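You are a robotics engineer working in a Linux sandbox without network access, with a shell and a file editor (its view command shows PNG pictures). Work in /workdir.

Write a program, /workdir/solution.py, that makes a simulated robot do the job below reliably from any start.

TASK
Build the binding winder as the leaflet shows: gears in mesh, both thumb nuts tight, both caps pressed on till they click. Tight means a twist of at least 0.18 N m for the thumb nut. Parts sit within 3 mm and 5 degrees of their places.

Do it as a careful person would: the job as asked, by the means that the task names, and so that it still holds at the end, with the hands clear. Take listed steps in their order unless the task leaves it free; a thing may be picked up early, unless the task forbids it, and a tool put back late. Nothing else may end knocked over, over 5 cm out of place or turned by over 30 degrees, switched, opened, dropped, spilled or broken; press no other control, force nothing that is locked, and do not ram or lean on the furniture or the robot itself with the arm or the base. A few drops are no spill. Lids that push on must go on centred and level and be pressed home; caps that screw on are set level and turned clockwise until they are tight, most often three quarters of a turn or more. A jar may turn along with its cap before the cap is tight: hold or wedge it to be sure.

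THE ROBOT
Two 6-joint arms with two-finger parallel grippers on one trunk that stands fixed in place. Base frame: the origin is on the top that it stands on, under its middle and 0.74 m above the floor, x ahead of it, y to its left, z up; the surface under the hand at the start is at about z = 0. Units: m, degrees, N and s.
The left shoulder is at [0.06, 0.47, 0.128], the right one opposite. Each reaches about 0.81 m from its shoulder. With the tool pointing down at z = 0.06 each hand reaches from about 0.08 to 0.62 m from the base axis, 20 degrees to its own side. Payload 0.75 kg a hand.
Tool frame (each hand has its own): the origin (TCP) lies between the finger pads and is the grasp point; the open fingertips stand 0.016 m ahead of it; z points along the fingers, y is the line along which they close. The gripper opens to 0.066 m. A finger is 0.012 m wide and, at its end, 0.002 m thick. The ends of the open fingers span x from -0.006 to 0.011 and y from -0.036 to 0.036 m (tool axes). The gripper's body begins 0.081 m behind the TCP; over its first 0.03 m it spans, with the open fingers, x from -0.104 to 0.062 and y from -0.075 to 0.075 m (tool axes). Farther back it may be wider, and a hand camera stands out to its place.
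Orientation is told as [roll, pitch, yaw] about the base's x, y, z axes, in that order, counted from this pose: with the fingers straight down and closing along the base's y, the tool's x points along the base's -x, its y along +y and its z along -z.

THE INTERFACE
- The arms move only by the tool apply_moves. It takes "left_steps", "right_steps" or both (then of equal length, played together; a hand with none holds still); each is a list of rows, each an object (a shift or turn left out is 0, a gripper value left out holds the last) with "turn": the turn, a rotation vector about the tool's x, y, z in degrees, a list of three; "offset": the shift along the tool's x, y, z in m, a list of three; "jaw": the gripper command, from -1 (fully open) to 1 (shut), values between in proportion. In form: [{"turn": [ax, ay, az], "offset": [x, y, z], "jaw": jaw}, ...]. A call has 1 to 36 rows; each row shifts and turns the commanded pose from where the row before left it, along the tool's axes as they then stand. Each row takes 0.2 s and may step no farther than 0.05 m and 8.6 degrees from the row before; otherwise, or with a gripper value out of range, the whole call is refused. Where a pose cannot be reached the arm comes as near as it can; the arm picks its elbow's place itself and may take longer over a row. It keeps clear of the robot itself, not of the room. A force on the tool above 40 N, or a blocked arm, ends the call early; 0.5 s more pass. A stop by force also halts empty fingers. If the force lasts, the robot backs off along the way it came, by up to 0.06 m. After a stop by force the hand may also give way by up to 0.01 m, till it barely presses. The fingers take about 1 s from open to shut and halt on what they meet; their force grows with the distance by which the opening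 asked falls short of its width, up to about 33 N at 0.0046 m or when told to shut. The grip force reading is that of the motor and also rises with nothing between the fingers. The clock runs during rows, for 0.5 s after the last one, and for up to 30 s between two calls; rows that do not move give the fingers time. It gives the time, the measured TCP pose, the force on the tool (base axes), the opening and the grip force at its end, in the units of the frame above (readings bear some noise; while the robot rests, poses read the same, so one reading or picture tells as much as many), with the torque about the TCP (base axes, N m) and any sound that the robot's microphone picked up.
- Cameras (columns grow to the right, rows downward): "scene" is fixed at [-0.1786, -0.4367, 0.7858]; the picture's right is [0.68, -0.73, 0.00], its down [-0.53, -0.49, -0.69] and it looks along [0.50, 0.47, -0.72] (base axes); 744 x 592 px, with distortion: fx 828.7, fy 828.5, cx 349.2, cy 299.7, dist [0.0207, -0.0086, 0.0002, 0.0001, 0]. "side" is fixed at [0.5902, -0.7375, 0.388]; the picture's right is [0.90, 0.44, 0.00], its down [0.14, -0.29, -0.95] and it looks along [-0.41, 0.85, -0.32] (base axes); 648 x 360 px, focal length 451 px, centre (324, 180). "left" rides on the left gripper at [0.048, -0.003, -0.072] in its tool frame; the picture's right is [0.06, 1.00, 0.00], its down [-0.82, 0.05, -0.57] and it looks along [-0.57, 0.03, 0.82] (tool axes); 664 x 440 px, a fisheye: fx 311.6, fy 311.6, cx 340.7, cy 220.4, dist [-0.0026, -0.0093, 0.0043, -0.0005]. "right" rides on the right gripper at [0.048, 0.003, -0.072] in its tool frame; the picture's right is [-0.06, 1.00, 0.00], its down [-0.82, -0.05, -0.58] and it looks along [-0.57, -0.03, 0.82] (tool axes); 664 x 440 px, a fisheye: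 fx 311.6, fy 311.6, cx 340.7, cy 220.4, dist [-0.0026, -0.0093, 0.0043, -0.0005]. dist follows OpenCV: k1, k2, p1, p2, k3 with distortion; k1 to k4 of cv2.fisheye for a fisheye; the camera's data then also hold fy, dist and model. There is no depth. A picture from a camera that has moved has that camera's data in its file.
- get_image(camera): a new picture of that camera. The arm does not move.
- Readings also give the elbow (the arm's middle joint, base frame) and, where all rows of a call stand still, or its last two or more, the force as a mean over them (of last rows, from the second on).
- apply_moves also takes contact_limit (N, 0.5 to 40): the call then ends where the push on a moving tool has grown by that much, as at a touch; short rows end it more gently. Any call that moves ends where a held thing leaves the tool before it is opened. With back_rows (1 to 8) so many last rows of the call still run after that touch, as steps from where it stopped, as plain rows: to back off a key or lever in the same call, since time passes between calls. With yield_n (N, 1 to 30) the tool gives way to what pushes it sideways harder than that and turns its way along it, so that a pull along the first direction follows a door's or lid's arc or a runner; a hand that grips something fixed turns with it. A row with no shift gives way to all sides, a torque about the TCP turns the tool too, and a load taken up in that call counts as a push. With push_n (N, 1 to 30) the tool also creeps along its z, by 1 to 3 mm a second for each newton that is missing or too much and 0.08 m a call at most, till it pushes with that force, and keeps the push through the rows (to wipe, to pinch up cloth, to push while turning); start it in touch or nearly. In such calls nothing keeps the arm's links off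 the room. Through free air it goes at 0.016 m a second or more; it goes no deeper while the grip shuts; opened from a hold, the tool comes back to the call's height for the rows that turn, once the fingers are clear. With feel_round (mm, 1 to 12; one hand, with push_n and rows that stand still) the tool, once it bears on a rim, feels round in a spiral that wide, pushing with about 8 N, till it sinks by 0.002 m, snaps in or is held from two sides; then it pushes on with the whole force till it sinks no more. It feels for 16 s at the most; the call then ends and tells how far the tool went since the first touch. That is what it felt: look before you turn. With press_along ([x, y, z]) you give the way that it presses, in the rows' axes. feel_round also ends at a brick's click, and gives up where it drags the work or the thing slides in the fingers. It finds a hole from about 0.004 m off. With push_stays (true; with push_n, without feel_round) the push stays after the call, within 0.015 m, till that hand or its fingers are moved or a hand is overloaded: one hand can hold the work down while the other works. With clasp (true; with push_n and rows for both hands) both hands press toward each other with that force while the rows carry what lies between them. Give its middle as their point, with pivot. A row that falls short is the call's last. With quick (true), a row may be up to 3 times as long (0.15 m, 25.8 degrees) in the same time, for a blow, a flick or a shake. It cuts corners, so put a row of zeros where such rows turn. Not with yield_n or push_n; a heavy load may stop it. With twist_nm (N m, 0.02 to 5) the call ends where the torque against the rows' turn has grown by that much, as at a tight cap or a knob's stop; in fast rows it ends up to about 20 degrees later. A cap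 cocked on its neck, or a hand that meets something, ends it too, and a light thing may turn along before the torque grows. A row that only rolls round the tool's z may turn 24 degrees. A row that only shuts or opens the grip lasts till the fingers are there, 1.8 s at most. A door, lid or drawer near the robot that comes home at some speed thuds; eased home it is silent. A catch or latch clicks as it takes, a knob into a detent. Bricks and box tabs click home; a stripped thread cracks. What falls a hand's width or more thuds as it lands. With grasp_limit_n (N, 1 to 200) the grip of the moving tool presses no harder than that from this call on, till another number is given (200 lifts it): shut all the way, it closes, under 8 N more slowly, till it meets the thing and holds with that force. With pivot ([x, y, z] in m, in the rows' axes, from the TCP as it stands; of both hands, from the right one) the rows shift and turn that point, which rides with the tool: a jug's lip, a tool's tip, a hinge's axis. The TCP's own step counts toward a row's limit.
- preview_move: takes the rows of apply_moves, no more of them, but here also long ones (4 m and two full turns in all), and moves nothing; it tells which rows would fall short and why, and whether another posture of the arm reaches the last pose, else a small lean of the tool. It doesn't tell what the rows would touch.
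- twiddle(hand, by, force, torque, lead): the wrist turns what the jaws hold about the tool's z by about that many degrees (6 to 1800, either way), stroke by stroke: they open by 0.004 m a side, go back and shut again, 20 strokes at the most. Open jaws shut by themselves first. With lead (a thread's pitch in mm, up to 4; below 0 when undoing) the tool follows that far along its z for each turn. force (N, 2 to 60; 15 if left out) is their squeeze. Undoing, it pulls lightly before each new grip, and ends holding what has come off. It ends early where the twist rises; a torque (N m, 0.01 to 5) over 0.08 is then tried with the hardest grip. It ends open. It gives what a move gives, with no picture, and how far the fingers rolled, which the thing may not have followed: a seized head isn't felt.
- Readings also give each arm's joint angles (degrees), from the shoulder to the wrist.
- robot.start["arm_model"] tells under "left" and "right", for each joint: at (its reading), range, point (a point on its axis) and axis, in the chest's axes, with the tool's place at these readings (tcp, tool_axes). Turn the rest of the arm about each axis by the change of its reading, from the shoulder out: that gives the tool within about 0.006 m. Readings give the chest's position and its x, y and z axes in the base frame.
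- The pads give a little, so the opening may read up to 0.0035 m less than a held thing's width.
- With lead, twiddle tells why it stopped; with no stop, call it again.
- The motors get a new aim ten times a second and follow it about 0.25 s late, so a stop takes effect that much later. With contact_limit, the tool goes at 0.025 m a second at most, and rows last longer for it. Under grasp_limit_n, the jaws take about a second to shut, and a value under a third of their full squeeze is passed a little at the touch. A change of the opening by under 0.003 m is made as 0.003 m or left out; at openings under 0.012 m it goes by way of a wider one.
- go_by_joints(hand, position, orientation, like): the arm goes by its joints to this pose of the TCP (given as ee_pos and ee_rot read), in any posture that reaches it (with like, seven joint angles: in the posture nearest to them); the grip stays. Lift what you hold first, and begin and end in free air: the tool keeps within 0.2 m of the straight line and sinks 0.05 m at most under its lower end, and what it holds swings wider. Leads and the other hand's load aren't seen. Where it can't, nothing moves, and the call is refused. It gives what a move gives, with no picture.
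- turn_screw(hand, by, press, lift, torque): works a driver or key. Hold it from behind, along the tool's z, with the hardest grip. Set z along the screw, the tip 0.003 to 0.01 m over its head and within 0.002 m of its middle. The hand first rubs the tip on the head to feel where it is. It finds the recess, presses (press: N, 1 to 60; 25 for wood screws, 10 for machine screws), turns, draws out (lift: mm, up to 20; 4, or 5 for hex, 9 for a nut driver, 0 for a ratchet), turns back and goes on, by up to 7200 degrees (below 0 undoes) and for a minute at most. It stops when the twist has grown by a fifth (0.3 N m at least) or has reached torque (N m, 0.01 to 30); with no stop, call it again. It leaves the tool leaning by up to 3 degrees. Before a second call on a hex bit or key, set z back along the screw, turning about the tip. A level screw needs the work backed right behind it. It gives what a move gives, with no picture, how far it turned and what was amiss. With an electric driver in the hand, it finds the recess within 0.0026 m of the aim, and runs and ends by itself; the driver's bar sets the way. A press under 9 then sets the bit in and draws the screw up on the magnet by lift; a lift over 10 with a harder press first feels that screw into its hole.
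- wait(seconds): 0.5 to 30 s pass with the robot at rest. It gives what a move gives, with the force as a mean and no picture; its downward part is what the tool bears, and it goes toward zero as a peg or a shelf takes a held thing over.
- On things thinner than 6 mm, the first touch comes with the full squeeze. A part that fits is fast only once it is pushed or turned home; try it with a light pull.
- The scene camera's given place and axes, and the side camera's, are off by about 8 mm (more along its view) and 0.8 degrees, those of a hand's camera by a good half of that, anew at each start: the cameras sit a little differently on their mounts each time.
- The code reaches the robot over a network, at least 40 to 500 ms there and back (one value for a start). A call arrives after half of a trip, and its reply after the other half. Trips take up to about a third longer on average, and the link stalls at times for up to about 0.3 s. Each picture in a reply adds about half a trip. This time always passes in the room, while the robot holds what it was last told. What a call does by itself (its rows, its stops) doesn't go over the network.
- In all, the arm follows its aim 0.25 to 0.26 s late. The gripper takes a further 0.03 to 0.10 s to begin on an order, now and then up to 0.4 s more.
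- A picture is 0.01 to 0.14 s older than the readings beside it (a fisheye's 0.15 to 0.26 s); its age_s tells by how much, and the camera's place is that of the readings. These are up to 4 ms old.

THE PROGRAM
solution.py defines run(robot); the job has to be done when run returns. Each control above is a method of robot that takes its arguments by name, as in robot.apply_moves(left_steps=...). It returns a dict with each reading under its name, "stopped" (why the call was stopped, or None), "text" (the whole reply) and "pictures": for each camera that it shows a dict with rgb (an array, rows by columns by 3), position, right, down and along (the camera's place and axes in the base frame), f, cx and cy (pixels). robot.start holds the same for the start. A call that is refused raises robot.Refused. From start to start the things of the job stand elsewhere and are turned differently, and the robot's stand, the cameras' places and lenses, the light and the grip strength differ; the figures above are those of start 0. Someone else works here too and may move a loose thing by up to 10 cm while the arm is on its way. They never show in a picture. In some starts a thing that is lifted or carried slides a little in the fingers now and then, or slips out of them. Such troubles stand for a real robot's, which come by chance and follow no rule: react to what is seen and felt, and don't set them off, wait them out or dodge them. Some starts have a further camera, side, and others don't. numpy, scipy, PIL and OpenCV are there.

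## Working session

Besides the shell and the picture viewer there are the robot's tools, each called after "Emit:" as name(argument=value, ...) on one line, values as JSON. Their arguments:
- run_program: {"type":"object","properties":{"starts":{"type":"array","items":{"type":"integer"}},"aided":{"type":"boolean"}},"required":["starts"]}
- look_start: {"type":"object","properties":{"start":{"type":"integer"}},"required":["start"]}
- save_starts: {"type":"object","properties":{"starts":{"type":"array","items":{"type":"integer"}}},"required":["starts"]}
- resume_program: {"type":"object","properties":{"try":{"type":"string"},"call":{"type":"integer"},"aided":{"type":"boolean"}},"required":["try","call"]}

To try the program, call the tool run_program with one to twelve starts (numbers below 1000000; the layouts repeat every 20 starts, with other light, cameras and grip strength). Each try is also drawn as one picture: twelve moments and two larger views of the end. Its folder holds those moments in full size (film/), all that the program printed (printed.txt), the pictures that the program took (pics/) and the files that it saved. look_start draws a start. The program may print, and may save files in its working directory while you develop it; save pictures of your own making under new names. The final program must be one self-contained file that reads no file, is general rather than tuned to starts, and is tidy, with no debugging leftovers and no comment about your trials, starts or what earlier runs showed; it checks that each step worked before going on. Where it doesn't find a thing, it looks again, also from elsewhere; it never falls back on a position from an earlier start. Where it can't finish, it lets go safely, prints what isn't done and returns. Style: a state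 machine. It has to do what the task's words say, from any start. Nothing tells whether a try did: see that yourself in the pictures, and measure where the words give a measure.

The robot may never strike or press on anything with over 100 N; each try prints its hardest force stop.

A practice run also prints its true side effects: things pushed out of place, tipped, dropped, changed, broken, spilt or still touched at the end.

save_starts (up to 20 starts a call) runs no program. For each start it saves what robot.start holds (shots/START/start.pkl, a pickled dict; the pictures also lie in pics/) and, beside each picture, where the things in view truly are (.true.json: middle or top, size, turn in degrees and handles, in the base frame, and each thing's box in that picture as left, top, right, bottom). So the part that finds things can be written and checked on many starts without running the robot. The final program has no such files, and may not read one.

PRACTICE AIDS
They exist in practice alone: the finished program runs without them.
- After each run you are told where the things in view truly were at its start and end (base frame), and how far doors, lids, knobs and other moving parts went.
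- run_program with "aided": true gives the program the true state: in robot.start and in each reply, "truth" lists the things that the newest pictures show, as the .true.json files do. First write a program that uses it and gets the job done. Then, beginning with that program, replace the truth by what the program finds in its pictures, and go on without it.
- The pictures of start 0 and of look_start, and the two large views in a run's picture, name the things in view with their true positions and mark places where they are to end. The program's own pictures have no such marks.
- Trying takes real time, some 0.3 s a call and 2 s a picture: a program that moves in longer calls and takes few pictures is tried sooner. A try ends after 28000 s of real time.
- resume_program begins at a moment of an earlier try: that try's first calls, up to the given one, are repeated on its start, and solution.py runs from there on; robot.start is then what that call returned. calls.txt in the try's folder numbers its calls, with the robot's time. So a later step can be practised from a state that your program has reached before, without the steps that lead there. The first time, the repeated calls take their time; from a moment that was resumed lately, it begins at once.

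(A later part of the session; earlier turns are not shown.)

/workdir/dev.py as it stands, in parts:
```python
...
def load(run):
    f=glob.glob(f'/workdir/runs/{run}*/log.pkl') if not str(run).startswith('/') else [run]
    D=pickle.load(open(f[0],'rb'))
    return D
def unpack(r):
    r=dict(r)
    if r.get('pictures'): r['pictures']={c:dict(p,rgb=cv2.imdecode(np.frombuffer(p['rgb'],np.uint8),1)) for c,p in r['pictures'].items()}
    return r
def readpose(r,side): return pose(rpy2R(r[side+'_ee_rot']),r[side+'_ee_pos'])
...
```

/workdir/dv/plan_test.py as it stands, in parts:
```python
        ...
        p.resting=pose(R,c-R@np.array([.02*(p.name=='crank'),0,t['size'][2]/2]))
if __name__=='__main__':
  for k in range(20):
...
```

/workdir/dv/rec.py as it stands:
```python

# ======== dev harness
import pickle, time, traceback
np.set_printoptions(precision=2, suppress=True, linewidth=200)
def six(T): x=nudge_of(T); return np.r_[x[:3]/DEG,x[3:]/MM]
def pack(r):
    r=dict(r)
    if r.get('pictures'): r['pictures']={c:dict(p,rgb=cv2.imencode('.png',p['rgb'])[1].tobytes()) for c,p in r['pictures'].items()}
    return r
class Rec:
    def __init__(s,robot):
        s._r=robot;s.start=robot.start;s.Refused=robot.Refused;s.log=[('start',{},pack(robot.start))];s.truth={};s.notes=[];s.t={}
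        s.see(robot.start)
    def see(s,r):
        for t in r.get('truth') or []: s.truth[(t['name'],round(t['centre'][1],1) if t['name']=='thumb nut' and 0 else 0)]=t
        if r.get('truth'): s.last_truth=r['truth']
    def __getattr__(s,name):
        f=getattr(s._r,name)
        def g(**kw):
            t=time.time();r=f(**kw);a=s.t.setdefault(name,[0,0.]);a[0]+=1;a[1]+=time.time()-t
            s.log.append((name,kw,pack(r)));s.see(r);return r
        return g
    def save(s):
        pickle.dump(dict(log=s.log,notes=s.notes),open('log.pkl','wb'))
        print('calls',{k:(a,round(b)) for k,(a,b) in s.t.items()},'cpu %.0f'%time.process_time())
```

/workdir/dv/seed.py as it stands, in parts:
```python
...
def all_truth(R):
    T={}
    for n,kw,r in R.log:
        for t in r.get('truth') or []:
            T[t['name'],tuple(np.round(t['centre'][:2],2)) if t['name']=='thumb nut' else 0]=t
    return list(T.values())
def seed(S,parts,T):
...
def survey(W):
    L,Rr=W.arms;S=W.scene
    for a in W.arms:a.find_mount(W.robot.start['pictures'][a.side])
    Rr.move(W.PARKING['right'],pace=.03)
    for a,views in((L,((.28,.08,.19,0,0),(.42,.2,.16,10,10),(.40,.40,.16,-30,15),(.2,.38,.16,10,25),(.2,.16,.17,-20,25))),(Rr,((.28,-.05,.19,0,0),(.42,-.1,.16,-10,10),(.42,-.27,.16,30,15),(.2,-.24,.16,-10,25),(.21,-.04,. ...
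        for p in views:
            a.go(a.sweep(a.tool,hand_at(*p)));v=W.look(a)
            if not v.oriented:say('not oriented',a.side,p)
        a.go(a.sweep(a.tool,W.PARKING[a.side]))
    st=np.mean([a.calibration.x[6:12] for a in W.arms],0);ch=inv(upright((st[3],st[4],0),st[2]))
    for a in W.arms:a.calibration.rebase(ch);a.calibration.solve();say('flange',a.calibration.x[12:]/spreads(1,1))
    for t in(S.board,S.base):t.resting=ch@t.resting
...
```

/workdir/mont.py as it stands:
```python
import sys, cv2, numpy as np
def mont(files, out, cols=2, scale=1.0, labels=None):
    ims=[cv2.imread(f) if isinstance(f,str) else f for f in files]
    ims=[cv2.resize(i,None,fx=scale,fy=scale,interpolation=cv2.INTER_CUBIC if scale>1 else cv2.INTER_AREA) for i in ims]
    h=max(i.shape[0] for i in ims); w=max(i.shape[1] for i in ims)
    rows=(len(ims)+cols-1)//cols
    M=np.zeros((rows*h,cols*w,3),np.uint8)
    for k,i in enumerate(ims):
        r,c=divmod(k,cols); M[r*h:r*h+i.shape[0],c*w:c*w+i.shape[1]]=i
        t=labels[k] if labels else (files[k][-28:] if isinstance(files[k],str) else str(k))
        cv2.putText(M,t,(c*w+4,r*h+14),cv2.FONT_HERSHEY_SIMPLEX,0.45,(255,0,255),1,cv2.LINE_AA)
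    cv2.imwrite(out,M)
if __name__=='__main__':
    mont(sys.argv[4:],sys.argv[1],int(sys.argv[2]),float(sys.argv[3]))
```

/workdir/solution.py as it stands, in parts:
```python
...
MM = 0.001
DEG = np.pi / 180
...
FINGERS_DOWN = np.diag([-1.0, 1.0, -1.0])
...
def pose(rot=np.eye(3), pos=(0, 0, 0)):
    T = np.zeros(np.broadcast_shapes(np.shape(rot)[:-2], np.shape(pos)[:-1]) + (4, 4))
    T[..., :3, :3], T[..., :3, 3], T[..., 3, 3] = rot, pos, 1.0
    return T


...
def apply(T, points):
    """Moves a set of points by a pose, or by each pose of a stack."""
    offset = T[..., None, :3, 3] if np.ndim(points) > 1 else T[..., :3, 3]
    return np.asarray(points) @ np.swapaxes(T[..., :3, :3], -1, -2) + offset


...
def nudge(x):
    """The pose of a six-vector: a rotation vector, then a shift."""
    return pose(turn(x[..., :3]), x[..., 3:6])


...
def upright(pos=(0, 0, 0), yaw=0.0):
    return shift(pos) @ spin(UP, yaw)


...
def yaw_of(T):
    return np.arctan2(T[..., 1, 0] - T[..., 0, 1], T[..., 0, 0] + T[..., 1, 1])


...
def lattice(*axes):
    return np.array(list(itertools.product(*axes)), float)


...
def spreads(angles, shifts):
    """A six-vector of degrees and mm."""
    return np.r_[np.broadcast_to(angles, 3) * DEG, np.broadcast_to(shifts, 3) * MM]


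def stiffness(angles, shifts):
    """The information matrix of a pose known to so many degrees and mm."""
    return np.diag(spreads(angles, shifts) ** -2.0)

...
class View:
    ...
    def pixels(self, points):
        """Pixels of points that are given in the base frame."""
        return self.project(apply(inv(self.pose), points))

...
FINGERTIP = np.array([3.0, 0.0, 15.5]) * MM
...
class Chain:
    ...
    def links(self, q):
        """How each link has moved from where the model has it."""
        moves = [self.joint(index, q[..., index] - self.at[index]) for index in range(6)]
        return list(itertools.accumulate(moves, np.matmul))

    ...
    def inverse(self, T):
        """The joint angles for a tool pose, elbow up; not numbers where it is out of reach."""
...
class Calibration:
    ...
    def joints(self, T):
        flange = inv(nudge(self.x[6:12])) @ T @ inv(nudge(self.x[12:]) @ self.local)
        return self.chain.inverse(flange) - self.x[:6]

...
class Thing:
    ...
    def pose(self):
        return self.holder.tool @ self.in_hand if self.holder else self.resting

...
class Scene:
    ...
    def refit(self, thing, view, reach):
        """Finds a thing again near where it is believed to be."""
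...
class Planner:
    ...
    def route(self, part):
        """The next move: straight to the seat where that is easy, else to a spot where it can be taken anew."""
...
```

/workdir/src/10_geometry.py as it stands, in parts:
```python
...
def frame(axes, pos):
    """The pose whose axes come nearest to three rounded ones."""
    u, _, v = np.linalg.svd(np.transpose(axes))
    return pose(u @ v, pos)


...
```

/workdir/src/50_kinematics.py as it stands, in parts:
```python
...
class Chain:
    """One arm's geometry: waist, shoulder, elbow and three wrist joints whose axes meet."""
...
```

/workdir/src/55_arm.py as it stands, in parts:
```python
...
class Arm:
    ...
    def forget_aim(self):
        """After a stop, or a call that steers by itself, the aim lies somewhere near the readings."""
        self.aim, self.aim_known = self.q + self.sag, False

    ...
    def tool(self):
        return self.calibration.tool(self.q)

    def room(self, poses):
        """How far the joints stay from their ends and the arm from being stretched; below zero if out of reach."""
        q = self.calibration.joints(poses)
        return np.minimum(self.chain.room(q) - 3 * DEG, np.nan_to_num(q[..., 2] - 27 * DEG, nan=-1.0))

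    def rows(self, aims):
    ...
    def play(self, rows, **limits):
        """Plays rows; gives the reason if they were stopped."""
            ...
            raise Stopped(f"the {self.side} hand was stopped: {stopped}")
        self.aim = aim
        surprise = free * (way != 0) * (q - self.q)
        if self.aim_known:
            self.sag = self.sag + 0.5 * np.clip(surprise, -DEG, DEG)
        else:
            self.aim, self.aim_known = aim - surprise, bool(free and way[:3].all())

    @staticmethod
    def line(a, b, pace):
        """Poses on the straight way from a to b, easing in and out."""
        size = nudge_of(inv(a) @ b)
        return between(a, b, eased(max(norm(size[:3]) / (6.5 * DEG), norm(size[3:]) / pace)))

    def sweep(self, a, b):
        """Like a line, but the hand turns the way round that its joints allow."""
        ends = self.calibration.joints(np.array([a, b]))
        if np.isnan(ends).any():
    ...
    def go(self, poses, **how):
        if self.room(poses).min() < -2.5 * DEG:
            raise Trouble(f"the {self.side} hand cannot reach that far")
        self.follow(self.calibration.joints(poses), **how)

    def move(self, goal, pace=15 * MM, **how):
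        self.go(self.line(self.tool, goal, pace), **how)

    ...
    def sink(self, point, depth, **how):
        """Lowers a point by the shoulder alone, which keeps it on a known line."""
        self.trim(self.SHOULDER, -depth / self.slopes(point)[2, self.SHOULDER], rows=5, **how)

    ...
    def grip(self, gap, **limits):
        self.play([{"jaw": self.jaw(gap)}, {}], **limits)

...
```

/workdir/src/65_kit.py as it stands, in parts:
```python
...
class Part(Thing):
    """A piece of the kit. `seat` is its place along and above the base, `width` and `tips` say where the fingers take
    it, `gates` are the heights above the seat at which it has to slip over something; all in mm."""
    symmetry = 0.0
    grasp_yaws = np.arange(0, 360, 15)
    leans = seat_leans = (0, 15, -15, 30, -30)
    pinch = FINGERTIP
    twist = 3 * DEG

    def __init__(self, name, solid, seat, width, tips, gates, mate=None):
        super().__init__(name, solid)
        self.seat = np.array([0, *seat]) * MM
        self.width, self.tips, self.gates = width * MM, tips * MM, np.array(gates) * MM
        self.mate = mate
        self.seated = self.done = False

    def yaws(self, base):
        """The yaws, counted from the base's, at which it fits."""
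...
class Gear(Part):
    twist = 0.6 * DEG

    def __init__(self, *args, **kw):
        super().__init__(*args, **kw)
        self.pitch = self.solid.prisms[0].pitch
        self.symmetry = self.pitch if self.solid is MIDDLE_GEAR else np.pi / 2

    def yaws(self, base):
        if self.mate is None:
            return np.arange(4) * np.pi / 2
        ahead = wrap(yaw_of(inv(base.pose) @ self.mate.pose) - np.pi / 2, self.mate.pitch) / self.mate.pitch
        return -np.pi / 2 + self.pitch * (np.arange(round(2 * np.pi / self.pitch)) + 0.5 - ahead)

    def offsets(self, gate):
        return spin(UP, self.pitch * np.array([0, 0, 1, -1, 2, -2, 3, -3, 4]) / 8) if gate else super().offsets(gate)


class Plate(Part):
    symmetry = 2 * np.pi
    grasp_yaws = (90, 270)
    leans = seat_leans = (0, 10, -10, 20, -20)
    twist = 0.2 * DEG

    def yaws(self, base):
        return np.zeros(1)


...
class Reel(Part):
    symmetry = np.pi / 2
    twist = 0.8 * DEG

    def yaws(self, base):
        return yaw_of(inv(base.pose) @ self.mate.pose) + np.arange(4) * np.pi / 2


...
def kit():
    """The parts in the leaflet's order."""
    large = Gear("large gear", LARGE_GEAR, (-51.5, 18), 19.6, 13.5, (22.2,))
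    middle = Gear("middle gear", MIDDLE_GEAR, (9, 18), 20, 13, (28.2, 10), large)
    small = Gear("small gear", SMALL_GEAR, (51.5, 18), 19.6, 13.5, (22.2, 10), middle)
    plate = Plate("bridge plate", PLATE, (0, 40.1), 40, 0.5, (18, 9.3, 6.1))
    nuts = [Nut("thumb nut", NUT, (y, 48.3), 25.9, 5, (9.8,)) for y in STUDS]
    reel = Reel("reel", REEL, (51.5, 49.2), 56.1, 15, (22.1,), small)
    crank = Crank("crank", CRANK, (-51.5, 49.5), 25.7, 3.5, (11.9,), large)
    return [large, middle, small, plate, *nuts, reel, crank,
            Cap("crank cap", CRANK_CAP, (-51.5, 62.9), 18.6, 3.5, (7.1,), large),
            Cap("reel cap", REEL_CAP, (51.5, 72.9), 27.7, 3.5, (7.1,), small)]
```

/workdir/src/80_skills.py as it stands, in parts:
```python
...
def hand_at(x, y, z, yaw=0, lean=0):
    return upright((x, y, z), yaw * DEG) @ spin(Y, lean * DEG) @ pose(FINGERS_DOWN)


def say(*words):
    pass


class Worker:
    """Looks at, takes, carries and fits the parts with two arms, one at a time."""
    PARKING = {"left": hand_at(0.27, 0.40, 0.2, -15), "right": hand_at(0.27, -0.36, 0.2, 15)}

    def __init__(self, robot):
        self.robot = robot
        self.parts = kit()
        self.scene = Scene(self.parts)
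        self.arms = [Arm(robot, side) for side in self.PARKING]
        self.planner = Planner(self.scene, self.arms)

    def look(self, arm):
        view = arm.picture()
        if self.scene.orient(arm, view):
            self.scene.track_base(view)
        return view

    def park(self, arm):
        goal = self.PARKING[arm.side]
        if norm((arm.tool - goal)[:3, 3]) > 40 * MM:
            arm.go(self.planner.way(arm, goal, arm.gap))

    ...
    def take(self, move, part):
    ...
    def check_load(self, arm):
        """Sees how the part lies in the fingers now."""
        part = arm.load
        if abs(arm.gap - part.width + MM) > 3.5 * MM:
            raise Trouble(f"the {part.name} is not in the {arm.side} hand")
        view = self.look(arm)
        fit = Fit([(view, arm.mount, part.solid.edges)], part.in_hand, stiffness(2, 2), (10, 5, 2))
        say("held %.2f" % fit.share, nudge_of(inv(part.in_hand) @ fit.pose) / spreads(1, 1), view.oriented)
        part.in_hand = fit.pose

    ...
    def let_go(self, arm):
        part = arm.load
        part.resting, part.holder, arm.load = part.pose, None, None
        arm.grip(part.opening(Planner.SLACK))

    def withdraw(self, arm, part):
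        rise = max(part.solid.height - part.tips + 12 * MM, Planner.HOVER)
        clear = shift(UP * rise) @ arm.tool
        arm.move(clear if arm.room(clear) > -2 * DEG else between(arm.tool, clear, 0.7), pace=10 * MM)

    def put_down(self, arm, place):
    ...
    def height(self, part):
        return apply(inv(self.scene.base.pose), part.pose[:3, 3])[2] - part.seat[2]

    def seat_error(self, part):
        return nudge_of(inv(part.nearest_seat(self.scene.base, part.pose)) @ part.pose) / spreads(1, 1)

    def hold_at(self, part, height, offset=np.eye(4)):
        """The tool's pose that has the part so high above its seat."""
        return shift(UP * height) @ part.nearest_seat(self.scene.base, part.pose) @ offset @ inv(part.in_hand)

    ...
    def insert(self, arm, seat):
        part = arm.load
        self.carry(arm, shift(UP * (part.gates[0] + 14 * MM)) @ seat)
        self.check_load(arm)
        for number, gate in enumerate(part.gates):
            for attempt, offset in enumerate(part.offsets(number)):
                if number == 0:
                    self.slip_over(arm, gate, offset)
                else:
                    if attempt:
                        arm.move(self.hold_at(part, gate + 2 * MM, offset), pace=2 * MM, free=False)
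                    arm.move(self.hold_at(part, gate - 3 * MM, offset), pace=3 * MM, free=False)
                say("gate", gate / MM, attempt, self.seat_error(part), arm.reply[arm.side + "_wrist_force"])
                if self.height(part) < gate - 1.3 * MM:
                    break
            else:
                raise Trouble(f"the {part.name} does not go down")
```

Emit:
run_program(starts=[2], aided=true)

```text
start 2: the program ran to its end; ended at 544 s after 190 calls; force stops 0; side effects: none; picture: runs/009_start2/film.png
truly, at the start (base frame, m): large gear middle [0.278, -0.224, 0.038], turned -80.0 degrees; small gear middle [0.21, 0.418, 0.043], turned 127.0 degrees; middle gear middle [0.171, 0.327, 0.018], turned 175.0 degrees; bridge plate middle [0.445, 0.05, 0.028], turned -90.0 degrees; crank middle [0.379, -0.31, 0.032], turned -146.0 degrees; binding reel middle [0.346, 0.314, 0.024], turned 21.0 degrees; thumb nut middle [0.396, 0.183, 0.02], turned 164.0 degrees; thumb nut middle [0.405, -0.145, 0.02], turned 167.0 degrees; crank cap middle [0.497, -0.136, 0.019], turned 1.0 degrees; reel cap middle [0.467, 0.264, 0.019], turned -105.0 degrees; winder base middle [0.305, 0.05, 0.041], turned -90.0 degrees; grey project board middle [0.35, 0.05, 0.012], turned -90.0 degrees; winder leaflet middle [0.625, 0.05, 0.133], turned -90.0 degrees; turned star flag middle [0.395, -0.394, 0.001], its own corners [[0.422, -0.432, 0.001], [0.421, -0.356, 0.001], [0.322, -0.394, 0.0], [0.322, -0.394, 0.0]], 100% lying open; turned holly flag middle [0.267, -0.396, 0.001], its own corners [[0.291, -0.435, 0.001], [0.294, -0.36, 0.001], [0.194, -0.393, 0.0], [0.194, -0.393, 0.0]], 100% lying open
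truly, at the end (base frame, m): large gear middle [0.305, -0.002, 0.056], turned -90.0 degrees; small gear middle [0.305, 0.101, 0.061], turned 82.0 degrees; middle gear middle [0.171, 0.327, 0.018], turned 175.0 degrees; bridge plate middle [0.305, 0.051, 0.056], turned -90.0 degrees; crank middle [0.379, -0.31, 0.032], turned -146.0 degrees; binding reel middle [0.346, 0.314, 0.024], turned 21.0 degrees; thumb nut middle [0.305, 0.175, 0.071], turned -56.0 degrees; thumb nut middle [0.301, -0.049, 0.073], turned -20.0 degrees; crank cap middle [0.497, -0.136, 0.019], turned 1.0 degrees; reel cap middle [0.467, 0.264, 0.019], turned -105.0 degrees; winder base middle [0.305, 0.05, 0.041], turned -90.0 degrees; grey project board middle [0.35, 0.05, 0.012], turned -90.0 degrees; turned holly flag middle [0.267, -0.396, 0.001], its own corners [[0.291, -0.435, 0.001], [0.294, -0.36, 0.001], [0.194, -0.393, 0.0], [0.194, -0.393, 0.0]], 100% lying open; turned star flag middle [0.395, -0.394, 0.001], its own corners [[0.422, -0.432, 0.001], [0.421, -0.356, 0.001], [0.322, -0.394, 0.0], [0.322, -0.394, 0.0]], 100% lying open; turned forest flag middle [0.259, -0.521, 0.001], its own corners [[0.272, -0.564, 0.001], [0.296, -0.493, 0.001], [0.189, -0.499, 0.0], [0.189, -0.499, 0.0]], 100% lying open; turned deer flag middle [0.394, -0.505, 0.001], its own corners [[0.42, -0.543, 0.001], [0.42, -0.467, 0.001], [0.32, -0.505, 0.001], [0.32, -0.505, 0.001]], 100% lying open
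calls {'apply_moves': (133, 408), 'get_image': (42, 77), 'preview_move': (11, 7), 'twiddle': (4, 295)} cpu 7
```

```bash
cd /workdir; sed -e 's/  */ /g; s/\[ /[/g; s/\. / /g' runs/009_start2/lines.txt | cut -c1-420
```

```text
23 flange [0.1 -0 0 -0.6 0.4 0.7]
23 flange [0.1 0.2 0.1 -0.3 0.3 0.1]
23 fix [0 -0 -0.3 4.2 -1.6 -0 ]
23 ===== large gear
23 right True yaw 54.7 44.7
26 refit 0.92 274 [-0 -0.1 -0.5 -0.3 -0.6 -0.3] True
28 refit 0.82 230 [0 -0 0 0 -0 0.1] True
36 grip 19.1
38 held 0.88 [-0.1 0.1 0 0.2 0.4 -0.2] True
41 held 0.90 [-0.1 -0 -0 0 0 0 ] True
43 held 0.90 [-0 0.1 0 -0 -0 0.1] True
49 aimed [0.3 0.1 0.1 -0.3 -0 25.2]
50 gate 22.2 0 [0.2 -0 0.1 -0.5 0.2 21.2] [-2.7, -5.1, 0.6]
52 held 0.92 [0 -0.1 -0.1 0 0 -0.1] True
59 aimed [-0.2 0.1 0.1 -0.5 0.2 25.7]
60 gate 22.2 1 [-0.4 -0.4 0.1 -0.3 -0.1 20.1] [-6.0, -11.5, -2.0]
61 seated [0 0 0.1 0.6 0.1 -0.4] [4.8, 7.0, 8.0] {"right joints allow a turn about the tool's z of": [160.0, -180.0]}
64 refit 0.94 272 [-0 -0.1 -0 0.8 -0 -0 ] True
64 end [-0 -0.1 0 0.8 0 -0 ]
64 ===== middle gear
64 left True yaw -80.3 -64.1
67 TROUBLE the left hand was stopped: stopped in row 8 (left hand): the arm was blocked (upper arm on something outside); the commanded pose is now the measured one
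68 ===== small gear
68 left True yaw -8.3 -53.5
71 refit 0.84 193 [-0 0 0.3 0.8 -0.1 0.3] True
73 refit 0.84 170 [0.2 -0.2 0.2 0.2 0.3 0.7] True
77 grip 18.6
79 held 0.87 [0.1 0.3 0.4 0.2 -0.4 0.4] True
82 held 0.90 [0.2 -0 -0.1 -0 0.1 0 ] True
84 held 0.86 [0 -0 0 0 0 0.] True
89 aimed [-0.1 0.4 0 -0.8 -0.4 25.2]
90 gate 22.2 0 [0.2 -0.1 0 -0.4 -0.2 19 ] [0.1, -0.3, 2.6]
91 gate 10.0 0 [0.2 -0 -0.2 -0.2 -0.1 7.6] [0.9, -1.0, 2.7]
92 seated [0.1 -0.1 -0.3 -0.4 -0.1 0.3] [-0.2, -0.7, 10.2] {"left joints allow a turn about the tool's z of": [180.0, -170.0], 'hardest press of base, trunk or arm so far': '35 N', 'stops so far': 1}
95 refit 0.76 192 [-0 0 0.1 -0.3 -0.6 0.2] True
95 end [-0 0 -0.2 -0.3 -0.6 0.2]
95 ===== bridge plate
95 left True yaw -90.3 -90.3
98 refit 0.94 128 [0 -0 -0.1 -0.1 -0.1 -0.2] True
100 refit 0.89 133 [-0 -0 -0 -0.1 0 0.1] True
104 grip 39.8
106 held 0.86 [0 -0.1 -0.1 0 -0.2 0.4] True
109 held 0.89 [-0 0 -0 0 -0.1 -0.1] True
111 held 0.91 [0 0.1 0 0 0 0 ] True
118 aimed [-0.2 0.2 -0.1 -1.2 -0.3 19.8]
119 gate 18.0 0 [0.1 0.2 -0.2 -0.5 0.3 16.1] [-2.1, 2.7, -1.2]
120 gate 9.3 0 [0.1 0.1 -0.2 -0.2 0.4 7 ] [-0.2, -0.8, 1.4]
121 gate 6.1 0 [0.1 -0 -0.1 -0.3 0.5 5 ] [0.9, -1.4, 1.8]
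123 gate 6.1 1 [0.1 0.2 -0.1 -0.4 0.4 4.3] [-1.1, 1.5, -0.1]
124 seated [0.1 -0.1 -0.2 0.1 0.3 0.2] [0.5, -1.1, 2.3] {"left joints allow a turn about the tool's z of": [140.0, -210.0], 'hardest press of base, trunk or arm so far': '35 N', 'stops so far': 1}
127 refit 0.97 117 [0 -0 0 0.4 0.8 0.1] True
127 end [0 -0 -0.2 0.4 0.8 0.1]
127 ===== thumb nut
127 right True yaw 31.7 59.7
131 refit 0.81 69 [-0 0 -0 0.7 0.3 -0.1] True
133 refit 0.84 69 [0 0 -0 0 -0.1 0 ] True
140 grip 25.1
142 held 0.91 [1.7 -2.3 0 0.5 -0.5 -0.4] True
145 held 0.98 [-0.7 -0.7 -0 0.3 0.1 0.7] True
147 held 0.93 [0.1 -0.1 -0 0.1 0 0.1] True
154 aimed [0.2 0.2 0 -1 -0 12.7]
155 down 6.8 [0.6 -0.1 0 -0.4 0.5 10.1] [-2.5, -2.9, 5.1] {"right joints allow a turn about the tool's z of": [180.0, -170.0], 'hardest press of base, trunk or arm so far': '35 N', 'stops so far': 1}
156 held 0.93 [-0 -0.1 -0 0 0 0 ] True
156 at [0.5 -0.2 0 -0.2 0.5 9.9]
158 twiddle {'stopped': 'the grip shut on nothing', 'hardest press of base, trunk or arm so far': '35 N', 'stops so far': 1, 'fingers rolled': 160.0, 'strokes': 2} [0.4 -0 18.7] 0.0
161 refit 0.07 69 [0 0 -0 1.8 1.8 -0 ] True
161 end [-0 -0 -0 0 0 0.]
161 ===== thumb nut
161 left True yaw -46.3 -45.3
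165 refit 0.83 69 [0 0 0 0.5 0.1 -0.1] True
167 refit 0.87 69 [0 -0 0 -0 -0.1 -0 ] True
171 grip 24.8
173 held 0.90 [-0.9 -3 0 -0.1 -0.2 0 ] True
176 held 0.90 [0.2 -0 -0 -0 -0.1 0 ] True
178 held 0.97 [-0.6 1.3 0 0 -0.1 0.1] True
181 aimed [0 0.1 -0 -0.6 0.6 12.3]
182 down 6.8 [-0.6 -0.7 -0 -0.1 -0.2 6.8] [-4.4, 5.3, -1.2] {"left joints allow a turn about the tool's z of": [180.0, -170.0], 'hardest press of base, trunk or arm so far': '35 N', 'stops so far': 1}
183 down 4.8 [0.1 0.2 -0.1 -0.3 0.2 5.9] [6.7, -8.0, -1.9] {"left joints allow a turn about the tool's z of": [180.0, -170.0], 'hardest press of base, trunk or arm so far': '35 N', 'stops so far': 1}
184 down 2.8 [0 0.3 -0.1 -0.4 0.2 5.8] [0.4, 0.0, 11.7] {"left joints allow a turn about the tool's z of": [180.0, -170.0], 'hardest press of base, trunk or arm so far': '35 N', 'stops so far': 1}
185 held 0.93 [-1.5 -1.4 -0 0.4 -0.3 0.2] True
185 at [-1.4 -1.1 -0.1 -0.1 -0.1 6.1]
187 twiddle {'hardest press of base, trunk or arm so far': '35 N', 'stops so far': 1, 'fingers rolled': 540.0, 'strokes': 5} [1.2 -0.9 23.1] 66.0
188 twiddle {'hardest press of base, trunk or arm so far': '35 N', 'stops so far': 1, 'fingers rolled': 540.0, 'strokes': 5} [-1.2 0.7 26.7] 66.0
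189 twiddle {'hardest press of base, trunk or arm so far': '35 N', 'stops so far': 1, 'fingers rolled': 221.0, 'strokes': 5} [-3.6 -0.8 23.6] 66.0
190 TROUBLE the left hand cannot reach that far
190 Traceback (most recent call last):
 File "solution.py", line 1522, in exp
 W.withdraw(a,p);p.resting=upright(apply(S.base.pose,p.seat),yaw_of(p.pose));S.refit(p,W.look(a),.002);say('end',W.seat_error(p))
 ~~~~~~~~~~^^^^^
 File "solution.py", line 1381, in withdraw
 arm.move(clear if arm.room(clear) > -2 * DEG else between(arm.tool, clear, 0.7), pace=10 * MM)
 ~~~~~~~~^^^^^^^^^^^^^^^^^^^^^^^^^^^^^^^^^^^^^^^^^^^^^^^^^^^^^^^^^^^^^^^^^^^^^^^^^^^^^^^^^^^^^^
 File "solution.py", line 828, in move
 self.go(self.line(self.tool, goal, pace), **how)
 ~~~~~~~^^^^^^^^^^^^^^^^^^^^^^^^^^^^^^^^^^^^^^^^^
 File "solution.py", line 824, in go
 raise Trouble(f"the {self.side} hand cannot reach that far")
<run_path>.Trouble: the left hand cannot reach that far

During handling of the above exception, another exception occurred:

Traceback (most recent call last):
 File "solution.py", line 1492, in run
 try: exp(R)
 ~~~^^^
 File "solution.py", line 1527, in exp
 W.withdraw(a,p)
 ~~~~~~~~~~^^^^^
 File "solution.py", line 1381, in withdraw
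 arm.move(clear if arm.room(clear) > -2 * DEG else between(arm.tool, clear, 0.7), pace=10 * MM)
 ~~~~~~~~^^^^^^^^^^^^^^^^^^^^^^^^^^^^^^^^^^^^^^^^^^^^^^^^^^^^^^^^^^^^^^^^^^^^^^^^^^^^^^^^^^^^^^
 File "solution.py", line 828, in move
 self.go(self.line(self.tool, goal, pace), **how)
 ~~~~~~~^^^^^^^^^^^^^^^^^^^^^^^^^^^^^^^^^^^^^^^^^
 File "solution.py", line 824, in go
 raise Trouble(f"the {self.side} hand cannot reach that far")
<run_path>.Trouble: the left hand cannot reach that far
```

View /workdir/runs/009_start2/film.png

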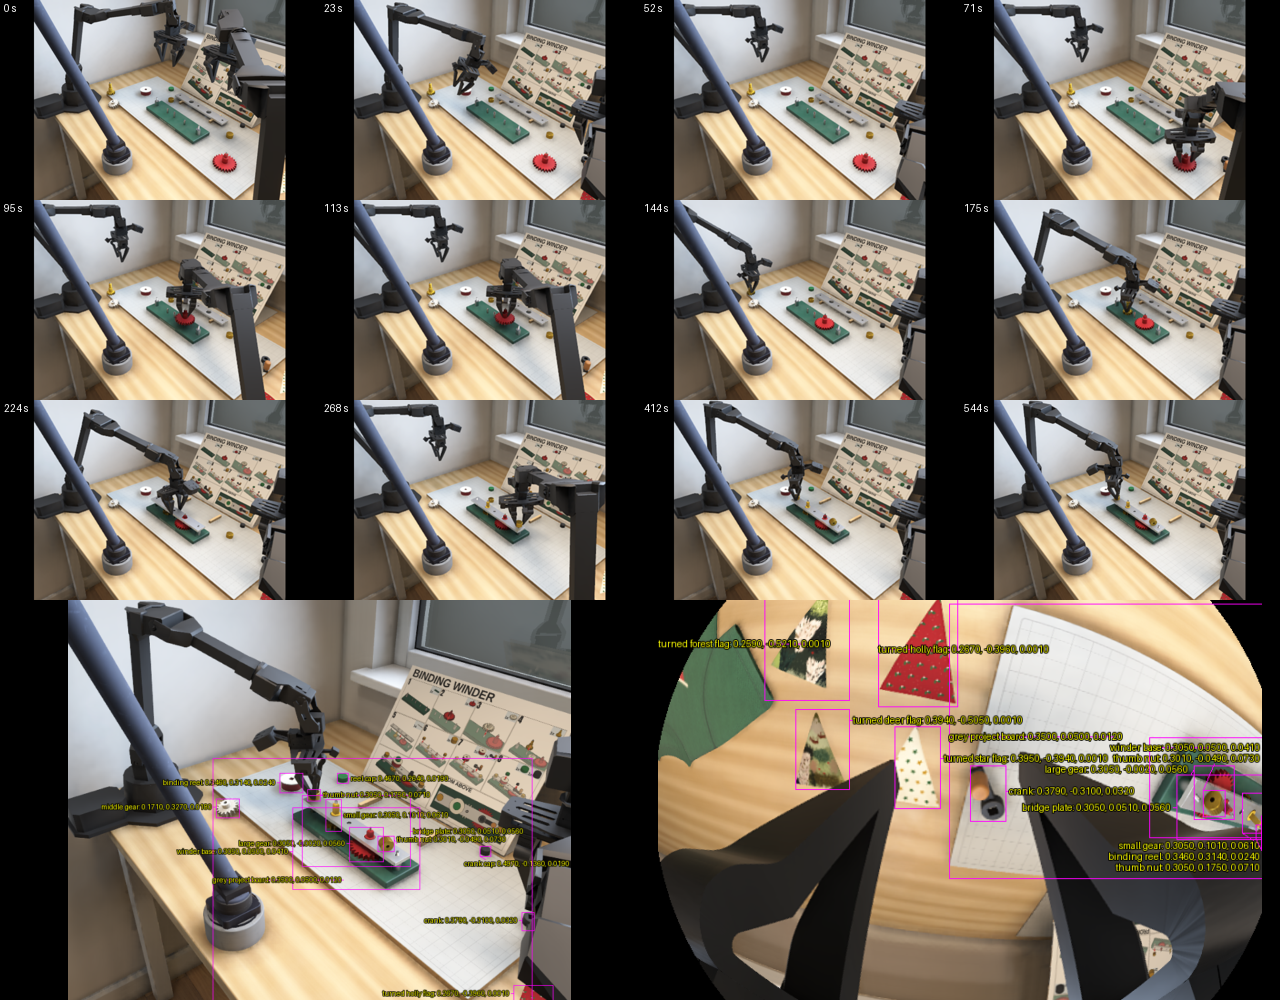

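```bash
cd /workdir; cat > t.py <<'E'
from dev import *
D=load('009')
for i in (7,9,10,11,12,65,66,67,68,70,71):
    n,kw,r=D['log'][i]
    if 'left_elbow' in r: print(i,n,r['left_elbow'],r['left_joint angles'],r['left_ee_pos'])
print(D['log'][187][2]['text'][-700:])
st=D['log'][0][2];ch=Chain(st['arm_model']['left'],frame(st['chest axes'],st['chest position']));print(ch.points*1000)
ims=[]
for k in (0,1,2,4,9,10):
    ims.append(cv2.imread(f'shots/{k}/pics/000_side.png') if glob.glob(f'shots/{k}/pics/000_side.png') else cv2.imread(f'shots/{k}/pics/000_scene.png')[:360,:648])
mont(ims,'view/m.png',2,0.9)
E
python3 t.py
```

```text
10 apply_moves [0.1219, 0.3679, 0.4102] [58.8, 11.6, 0.0, 90.2, 13.2, 99.4, 38.2] [0.1984, 0.1552, 0.1671]
12 apply_moves [-0.0139, 0.4981, 0.423] [20.8, -26.3, 0.0, 120.3, -0.8, 86.5, 6.2] [0.2652, 0.3949, 0.2029]
65 apply_moves [-0.016, 0.499, 0.423] [20.7, -26.6, 0.0, 120.6, -0.9, 86.2, 6.1] [0.2646, 0.3963, 0.2023]
67 apply_moves [-0.0239, 0.5169, 0.4179] [29.3, -29.6, 0.0, 127.5, -4.2, 81.9, 3.7] [0.2428, 0.3838, 0.1778]
68 apply_moves [-0.026, 0.517, 0.418] [29.0, -29.9, 0.0, 119.2, -4.0, 90.5, 3.4] [0.2442, 0.3836, 0.2224]
70 apply_moves [-0.0462, 0.5092, 0.412] [20.3, -32.9, 0.0, 144.5, -1.3, 69.7, 11.9] [0.213, 0.4179, 0.1021]
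ft_torque: [-0.19, -0.05, 0.04]
left_finger_gap: 0.066
left_gripper_force: 0.1
left_joint angles: [50.4, 7.6, 0.0, 107.9, -1.3, 60.4, 7.3]
left_elbow: [0.123, 0.3939, 0.418]
right_ee_pos: [0.2616, -0.3579, 0.2042]
right_ee_rot: [3.0, 0.0, 18.6]
right_wrist_force: [0.4, -0.8, 0.5]
right_mean force: [0.23, 0.33, -0.2]
right_torque: [-0.02, 0.0, -0.03]
right_finger_gap: 0.04
right_gripper_force: 0.1
right_joint angles: [26.5, -24.5, 0.0, 118.7, 3.0, 85.4, 7.6]
right_elbow: [-0.003, -0.5011, 0.426]
chest position: [-0.0, -0.0001, 0.128]
chest axes: [[1.0, 0.0, 0.0], [0.0, 1.0, 0.0], [0.0, 0.0, 1.0]]
hardest press of base, trunk or arm so far: 35 N
stops so far: 1
fingers rolled: 540.0
strokes: 5
[[ 59.81 469.92  80.  ]
 [ 59.81 469.92 128.  ]
 [146.36 360.36 400.2 ]
 [268.42 206.01 436.1 ]
 [329.35 128.83 454.  ]
 [328.25 130.23 349.3 ]]
```

View /workdir/view/m.png

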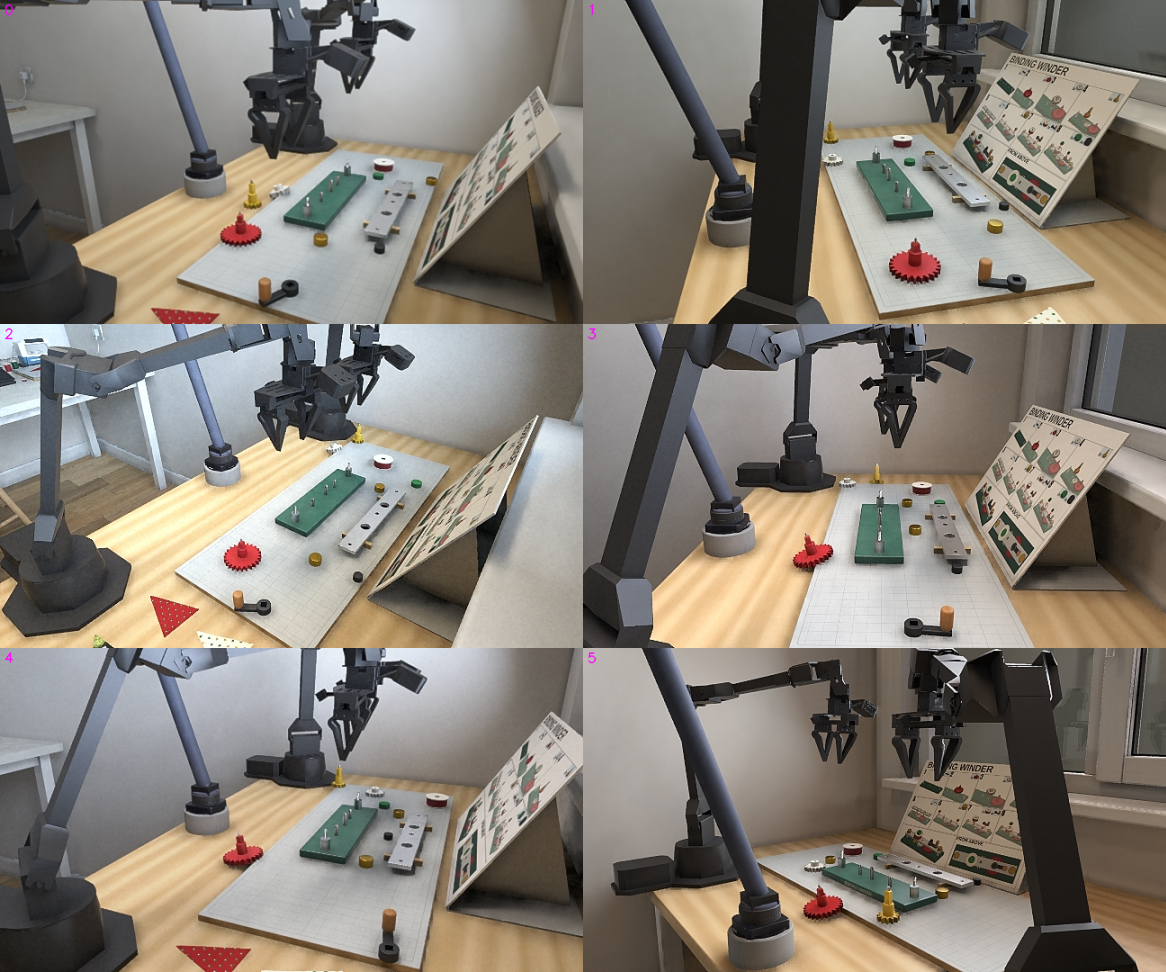

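```bash
cd /workdir; cat >> dev.py <<'E'
class Halt(BaseException): pass
def replay(run,upto):
    """re-executes that run's own solution.py on its logged replies, up to (and including) call `upto`; gives its globals and Worker"""
    import gc,os
    folder=glob.glob(f'/workdir/runs/{run}*')[0];D=pickle.load(open(folder+'/log.pkl','rb'));G={'__name__':'old'}
    exec(compile(open(folder+'/solution.py').read(),'old','exec'),G);G['pack']=lambda r:r
    class Rb:
        class Refused(Exception):pass
        start=unpack(D['log'][0][2]);i=0
        def __getattr__(s,n):
            def f(**kw):
                s.i+=1
                if s.i>upto or s.i>=len(D['log']): raise Halt
                assert D['log'][s.i][0]==n,(s.i,n,D['log'][s.i][0]);return unpack(D['log'][s.i][2])
            return f
    views={};pic=G['Arm'].picture;rb=Rb()
    def picture(a): v=pic(a);views[rb.i]=v;return v
    G['Arm'].picture=picture;G['RR']=R=G['Rec'](rb);init=G['Worker'].__init__
    def keep(w,r): G['W']=w;init(w,r)
    G['Worker'].__init__=keep
    try:G['exp'](R)
    except Halt:pass
    return G,G['W'],views,D
E
cat > t.py <<'E'
from dev import *
G,W,V,D=replay('009',68)
a=W.arms[0];c=a.calibration;print(c.x[:6]/DEG,c.x[6:12]/spreads(1,1))
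for i in(12,67,70):
    q=a.chain.inverse(readpose(D['log'][i][2],'left'));print(i,apply(nudge(c.x[6:12])@a.chain.links(q+c.x[:6])[1],a.chain.points[2]))
print(sorted(V))
v=V[7];im=v.rgb[...,::-1].astype(np.uint8).copy()
for y in(.52,.55,.58):
    P=lattice(np.arange(.15,.7,.01),(y,),(0,))
    for p in v.pixels(P):cv2.circle(im,tuple(map(int,p)),1,(255,0,255),-1)
ims=[im]+[cv2.resize(unpack(D['log'][i][2])['pictures'][s]['rgb'][60:280,175:507,::-1],None,fx=2,fy=2) for i,s in((145,'right'),(156,'right'),(185,'left'))]
mont(ims,'view/m.png',2,1)
E
python3 t.py
```

```text
[-0.17 -0.12  0.2   1.32 -1.2  -0.35] [-0.04  0.05 -0.11  2.37 -0.79  1.21]
12 [-0.01  0.5   0.42]
67 [-0.02  0.52  0.42]
70 [-0.04  0.51  0.41]
[3, 5, 7, 9, 11, 14, 16, 18, 20, 22, 26, 28, 38, 41, 43, 52, 64]
```

View /workdir/view/m.png

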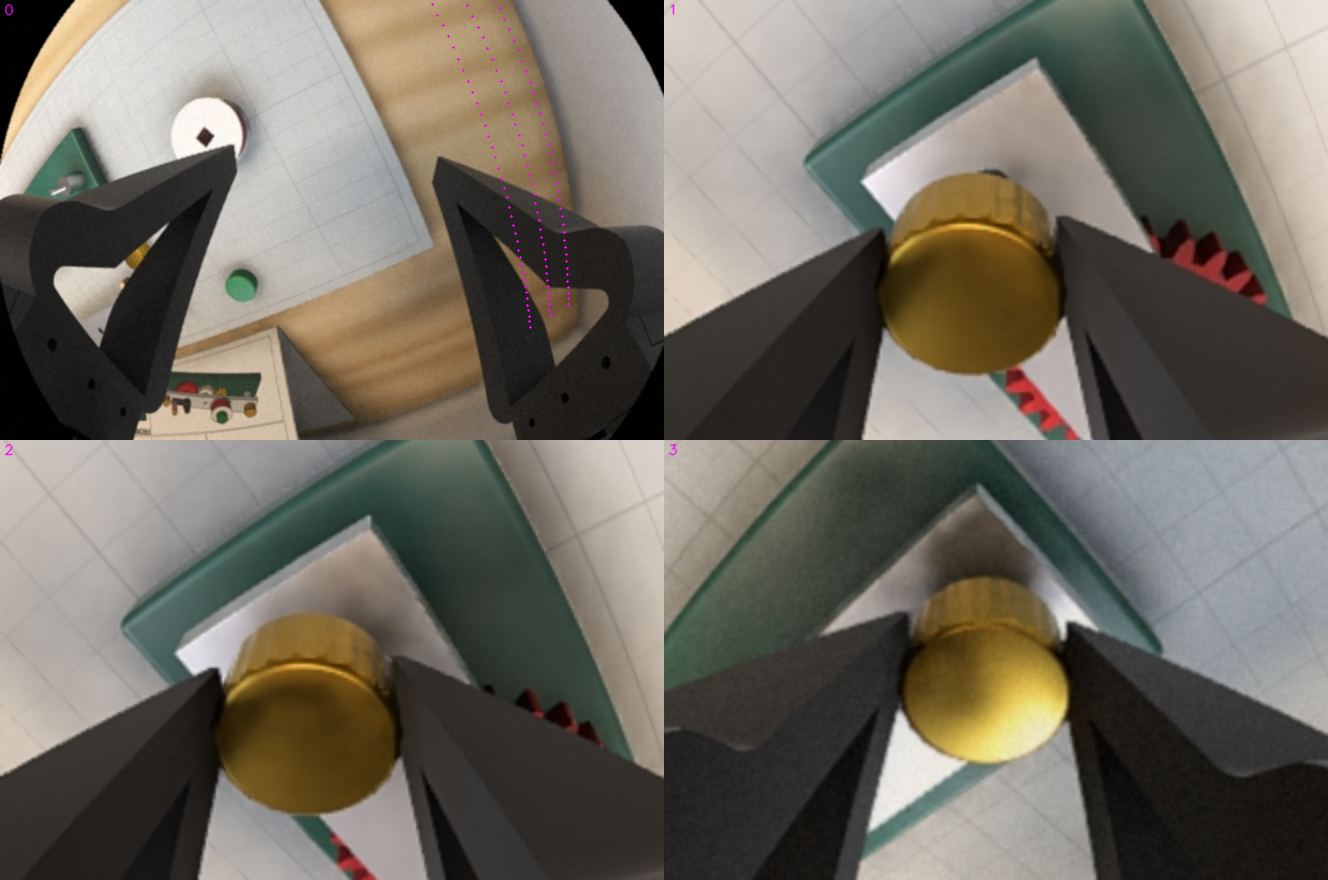

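```bash
cd /workdir
python3 - <<'E'
import re
def sub(f,a,b,n=1):
    s=open(f).read();assert a in s,(f,a);open(f,'w').write(s.replace(a,b,n))
sub('src/55_arm.py','''        """How far the joints stay from their ends and the arm from being stretched; below zero if out of reach."""
        q = self.calibration.joints(poses)
        return np.minimum(self.chain.room(q) - 3 * DEG, np.nan_to_num(q[..., 2] - 27 * DEG, nan=-1.0))
''','''        """How far the joints stay from their ends, the arm from being stretched, and the elbow from swinging out
        beyond the arm's foot, where a wall may be; an angle, below zero where the arm may not go."""
        q = self.calibration.joints(poses)
        shoulder, elbow = self.chain.points[1:3]
        swung = apply(self.chain.links(q + self.calibration.x[:6])[1], elbow)
        inboard = (abs(shoulder[1]) + 15 * MM - np.abs(swung[..., 1])) / (100 * MM)
        return np.nan_to_num(np.min([self.chain.room(q) - 3 * DEG, q[..., 2] - 27 * DEG, inboard], 0), nan=-1.0)
''')
sub('src/55_arm.py','''    @staticmethod
    def jaw(gap):''','''    def roll(self, way, step, **limits):
        """Turns the last joint alone to near the end of its range, clockwise seen from behind if `way` is 1.
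        Gives the reason if it was stopped."""
        sign = np.sign(self.chain.axes[5] @ self.chain.tool[:3, 2])
        angle = way * 160 * DEG - sign * self.aim[5]
        count = int(np.ceil(abs(angle) / step + 1e-9))
        stopped = self.play([{"turn": [0, 0, angle / count / DEG]}] * count + [{}], **limits)
        if not stopped:
            self.aim = np.r_[self.aim[:5], sign * way * 160 * DEG]
        return stopped

    @staticmethod
    def jaw(gap):''')
sub('src/65_kit.py','leans = seat_leans = (0, 15, -15, 30, -30)','leans = seat_leans = (0, 15, -15, 25, -25, 35, -35)')
sub('src/65_kit.py','''    twist = 3 * DEG
''','''    twist = 3 * DEG
    sway = 0.4
''')
sub('src/65_kit.py','''    twist = 0.6 * DEG
''','''    twist = 0.6 * DEG
    sway = 2
''')
sub('src/65_kit.py','''    twist = 0.2 * DEG
''','''    twist = 0.2 * DEG
    sway = 2
''')
sub('src/65_kit.py','''    twist = 0.8 * DEG
''','''    twist = 0.8 * DEG
    sway = 2
''')
sub('src/65_kit.py','25.9, 5, (9.8,)','25.9, 4, (9.8,)')
sub('src/80_skills.py','stiffness(2, 2), (10, 5, 2))','stiffness(part.sway, 2), (10, 5, 2))')
sub('src/80_skills.py','hand_at(0.27, 0.40, 0.2, -15), "right": hand_at(0.27, -0.36, 0.2, 15)','hand_at(0.39, 0.36, 0.19, -15), "right": hand_at(0.39, -0.34, 0.19, 15)')
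sub('src/80_skills.py','''                say("gate"''','''                if self.height(part) > gate - 1.3 * MM:
                    say("deeper", self.seat_error(part))
                    arm.sink(part.in_hand[:3, 3], 5 * MM, free=False)
                say("gate"''')
sub('dv/seed.py','(.2,.38,.16,10,25)','(.22,.36,.15,0,35)')
sub('dv/seed.py','(.2,-.24,.16,-10,25)','(.22,-.24,.15,0,30)')
E
cat > dv/x3.py <<'E'
def extra(r): return {k:v for k,v in r.items() if not k.startswith(('left','right','chest','clock','pictures','text','truth','hardest','stops')) and v is not None}
def exp(R):
    W=Worker(R);survey(W);S=W.scene;seed(S,W.parts,all_truth(R))
    for p in W.parts:
        say('=====',p.name);a=None
        try:
            while True:
                m=W.planner.route(p);a=m.arm;say(a.side,m.to_seat,'lean',np.degrees(np.arccos(-m.grasp[2,2])),'yaw',yaw_of(p.pose@m.grasp@pose(FINGERS_DOWN))/DEG,yaw_of(m.goal@m.grasp@pose(FINGERS_DOWN))/DEG)
                W.take(m,p)
                if m.to_seat:break
                W.put_down(a,m.goal)
            W.insert(a,m.goal);F=lambda k='_wrist_force':a.reply[a.side+k]
            if isinstance(p,Nut):
                a.move(W.hold_at(p,.004),pace=2*MM,free=False);say('on thread',W.seat_error(p),F());T=p.pose;tot=0
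                for k in range(12):
                    q0=a.q[5];st=a.roll(1,15*DEG,twist_nm=.22);tot+=abs(a.q[5]-q0)/DEG;say('stroke',tot,st and st[:90],np.array(F('_torque'))*100,F(),(a.tool[:3,3]-T[:3,3])/MM,a.gap/MM,extra({**a.reply,'stopped':None}))
                    if st:break
                    a.grip(.036);a.roll(-1,23*DEG);a.sink(FINGERTIP,min(.001,max(0.0001,a.tool[2,3]-.0155-.004-.0603)));a.grip(0)
                    if k%3==0:W.check_load(a);say('h',W.seat_error(p))
                if p.seat[1]<0:
                    for k in range(7):
                        q0=a.q[5];a.play([{'turn':[0,0,1.5]}]*2+[{}]*3);say('more',(a.q[5]-q0)/DEG,np.array(F('_torque'))*100,extra(a.reply))
                    a.forget_aim()
                W.check_load(a);say('h',W.seat_error(p));W.let_go(a)
            elif isinstance(p,Cap):
                for h in(3,1,-1,-3,-5):
                    a.move(W.hold_at(p,h*MM),pace=2*MM,free=False);say('down',h,W.seat_error(p),F(),extra(a.reply))
                    if extra(a.reply):break
                W.check_load(a);say('h',W.seat_error(p));W.let_go(a)
            else:
                a.move(W.hold_at(p,-.002),pace=3*MM,free=False);say('seated',W.seat_error(p),F(),extra(a.reply));W.let_go(a)
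            W.withdraw(a,p);p.resting=upright(apply(S.base.pose,p.seat),yaw_of(p.pose));S.refit(p,W.look(a),.002);say('end',W.seat_error(p))
        except Trouble as e:
            say('TROUBLE',e)
            if a:
                if a.load:W.let_go(a)
                W.withdraw(a,p)
    for a in W.arms:W.park(a);say('sag',a.sag/DEG)
E
cat > ln.sh <<'E'
#!/bin/bash
sed -e 's/  */ /g; s/\[ /[/g; s/\. / /g; s/ \]/]/g; s/\.\]/]/g; s/-0 /0 /g; s/ True$//; s/ {}//' /workdir/runs/$1*/lines.txt | cut -c1-${2:-260}
E
chmod +x ln.sh; ./build.sh dv/rec.py dv/seed.py dv/x3.py; python3 dv/plan_test.py 2>&1 | tail -1; cp dv/plan_test.py t.py; python3 t.py
```

```text
1554 solution.py
19 r0 l15 l0 l10 r15>(260,-130) r0 l0 l0 r0 r0 l0 1s
0 r0 l15 l0 l10 r0 l0 l0 r0 r0 l0 0s
1 r15 l15 l0 l0 r0 l0 l0 r15 r15 l0 0s
2 r0 l25 l15 l10 r0 l0 l0 r0 r0 l0 0s
3 r0 l0 l0 l10 r0 l0 l0 r15 r0 l0 1s
4 l0 l15 l0 l10 r15>(260,-130) r0 l0 l0 r0 r0 l0 1s
5 r0 l0 l0 l10 r0 l0 l0 r0 r0 l0 0s
6 r0 l0 l0 l10 r0 l0 l0 r0 r0 l0 0s
7 r0 l15 l0 l10 r0 l0 l0 r0 r0 l0 0s
8 r0 l15 l0 l10 r0 l0 l0 r0 l15 l0 0s
9 r0 l0 l15 l10 r0 l0 l0 r0 l0 l0 0s
10 l0 l0 l0 l0 r0 l0 l0 r15 r15 l0 0s
11 r0 l15 l0 l10 r0 l0 l0 r0 r0 l0 0s
12 l0 l15 l0 l10 r0 l0 l0 r0 r0 l0 0s
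13 r0 l15 l0 l10 r0 l0 l0 r0 r0 l0 0s
14 r0 l0 l0 l10 r0 l0 l0 r0 r0 l0 0s
15 r0 l0 l0 l10 r15>(260,-130) r0 l0 l0 r0 r0 l0 1s
16 r0 l15 l0 l10 r0 l0 l0 r0 r0 l0 0s
17 r0 l15 l0 l10 r0 l0 l0 r0 r0 l0 0s
18 r0 l15 l0 l10 r0 l0 l0 r0 r0 l0 0s
19 r0 l15 l0 l10 r15>(260,-130) r0 l0 l0 r0 r0 l0 1s
```

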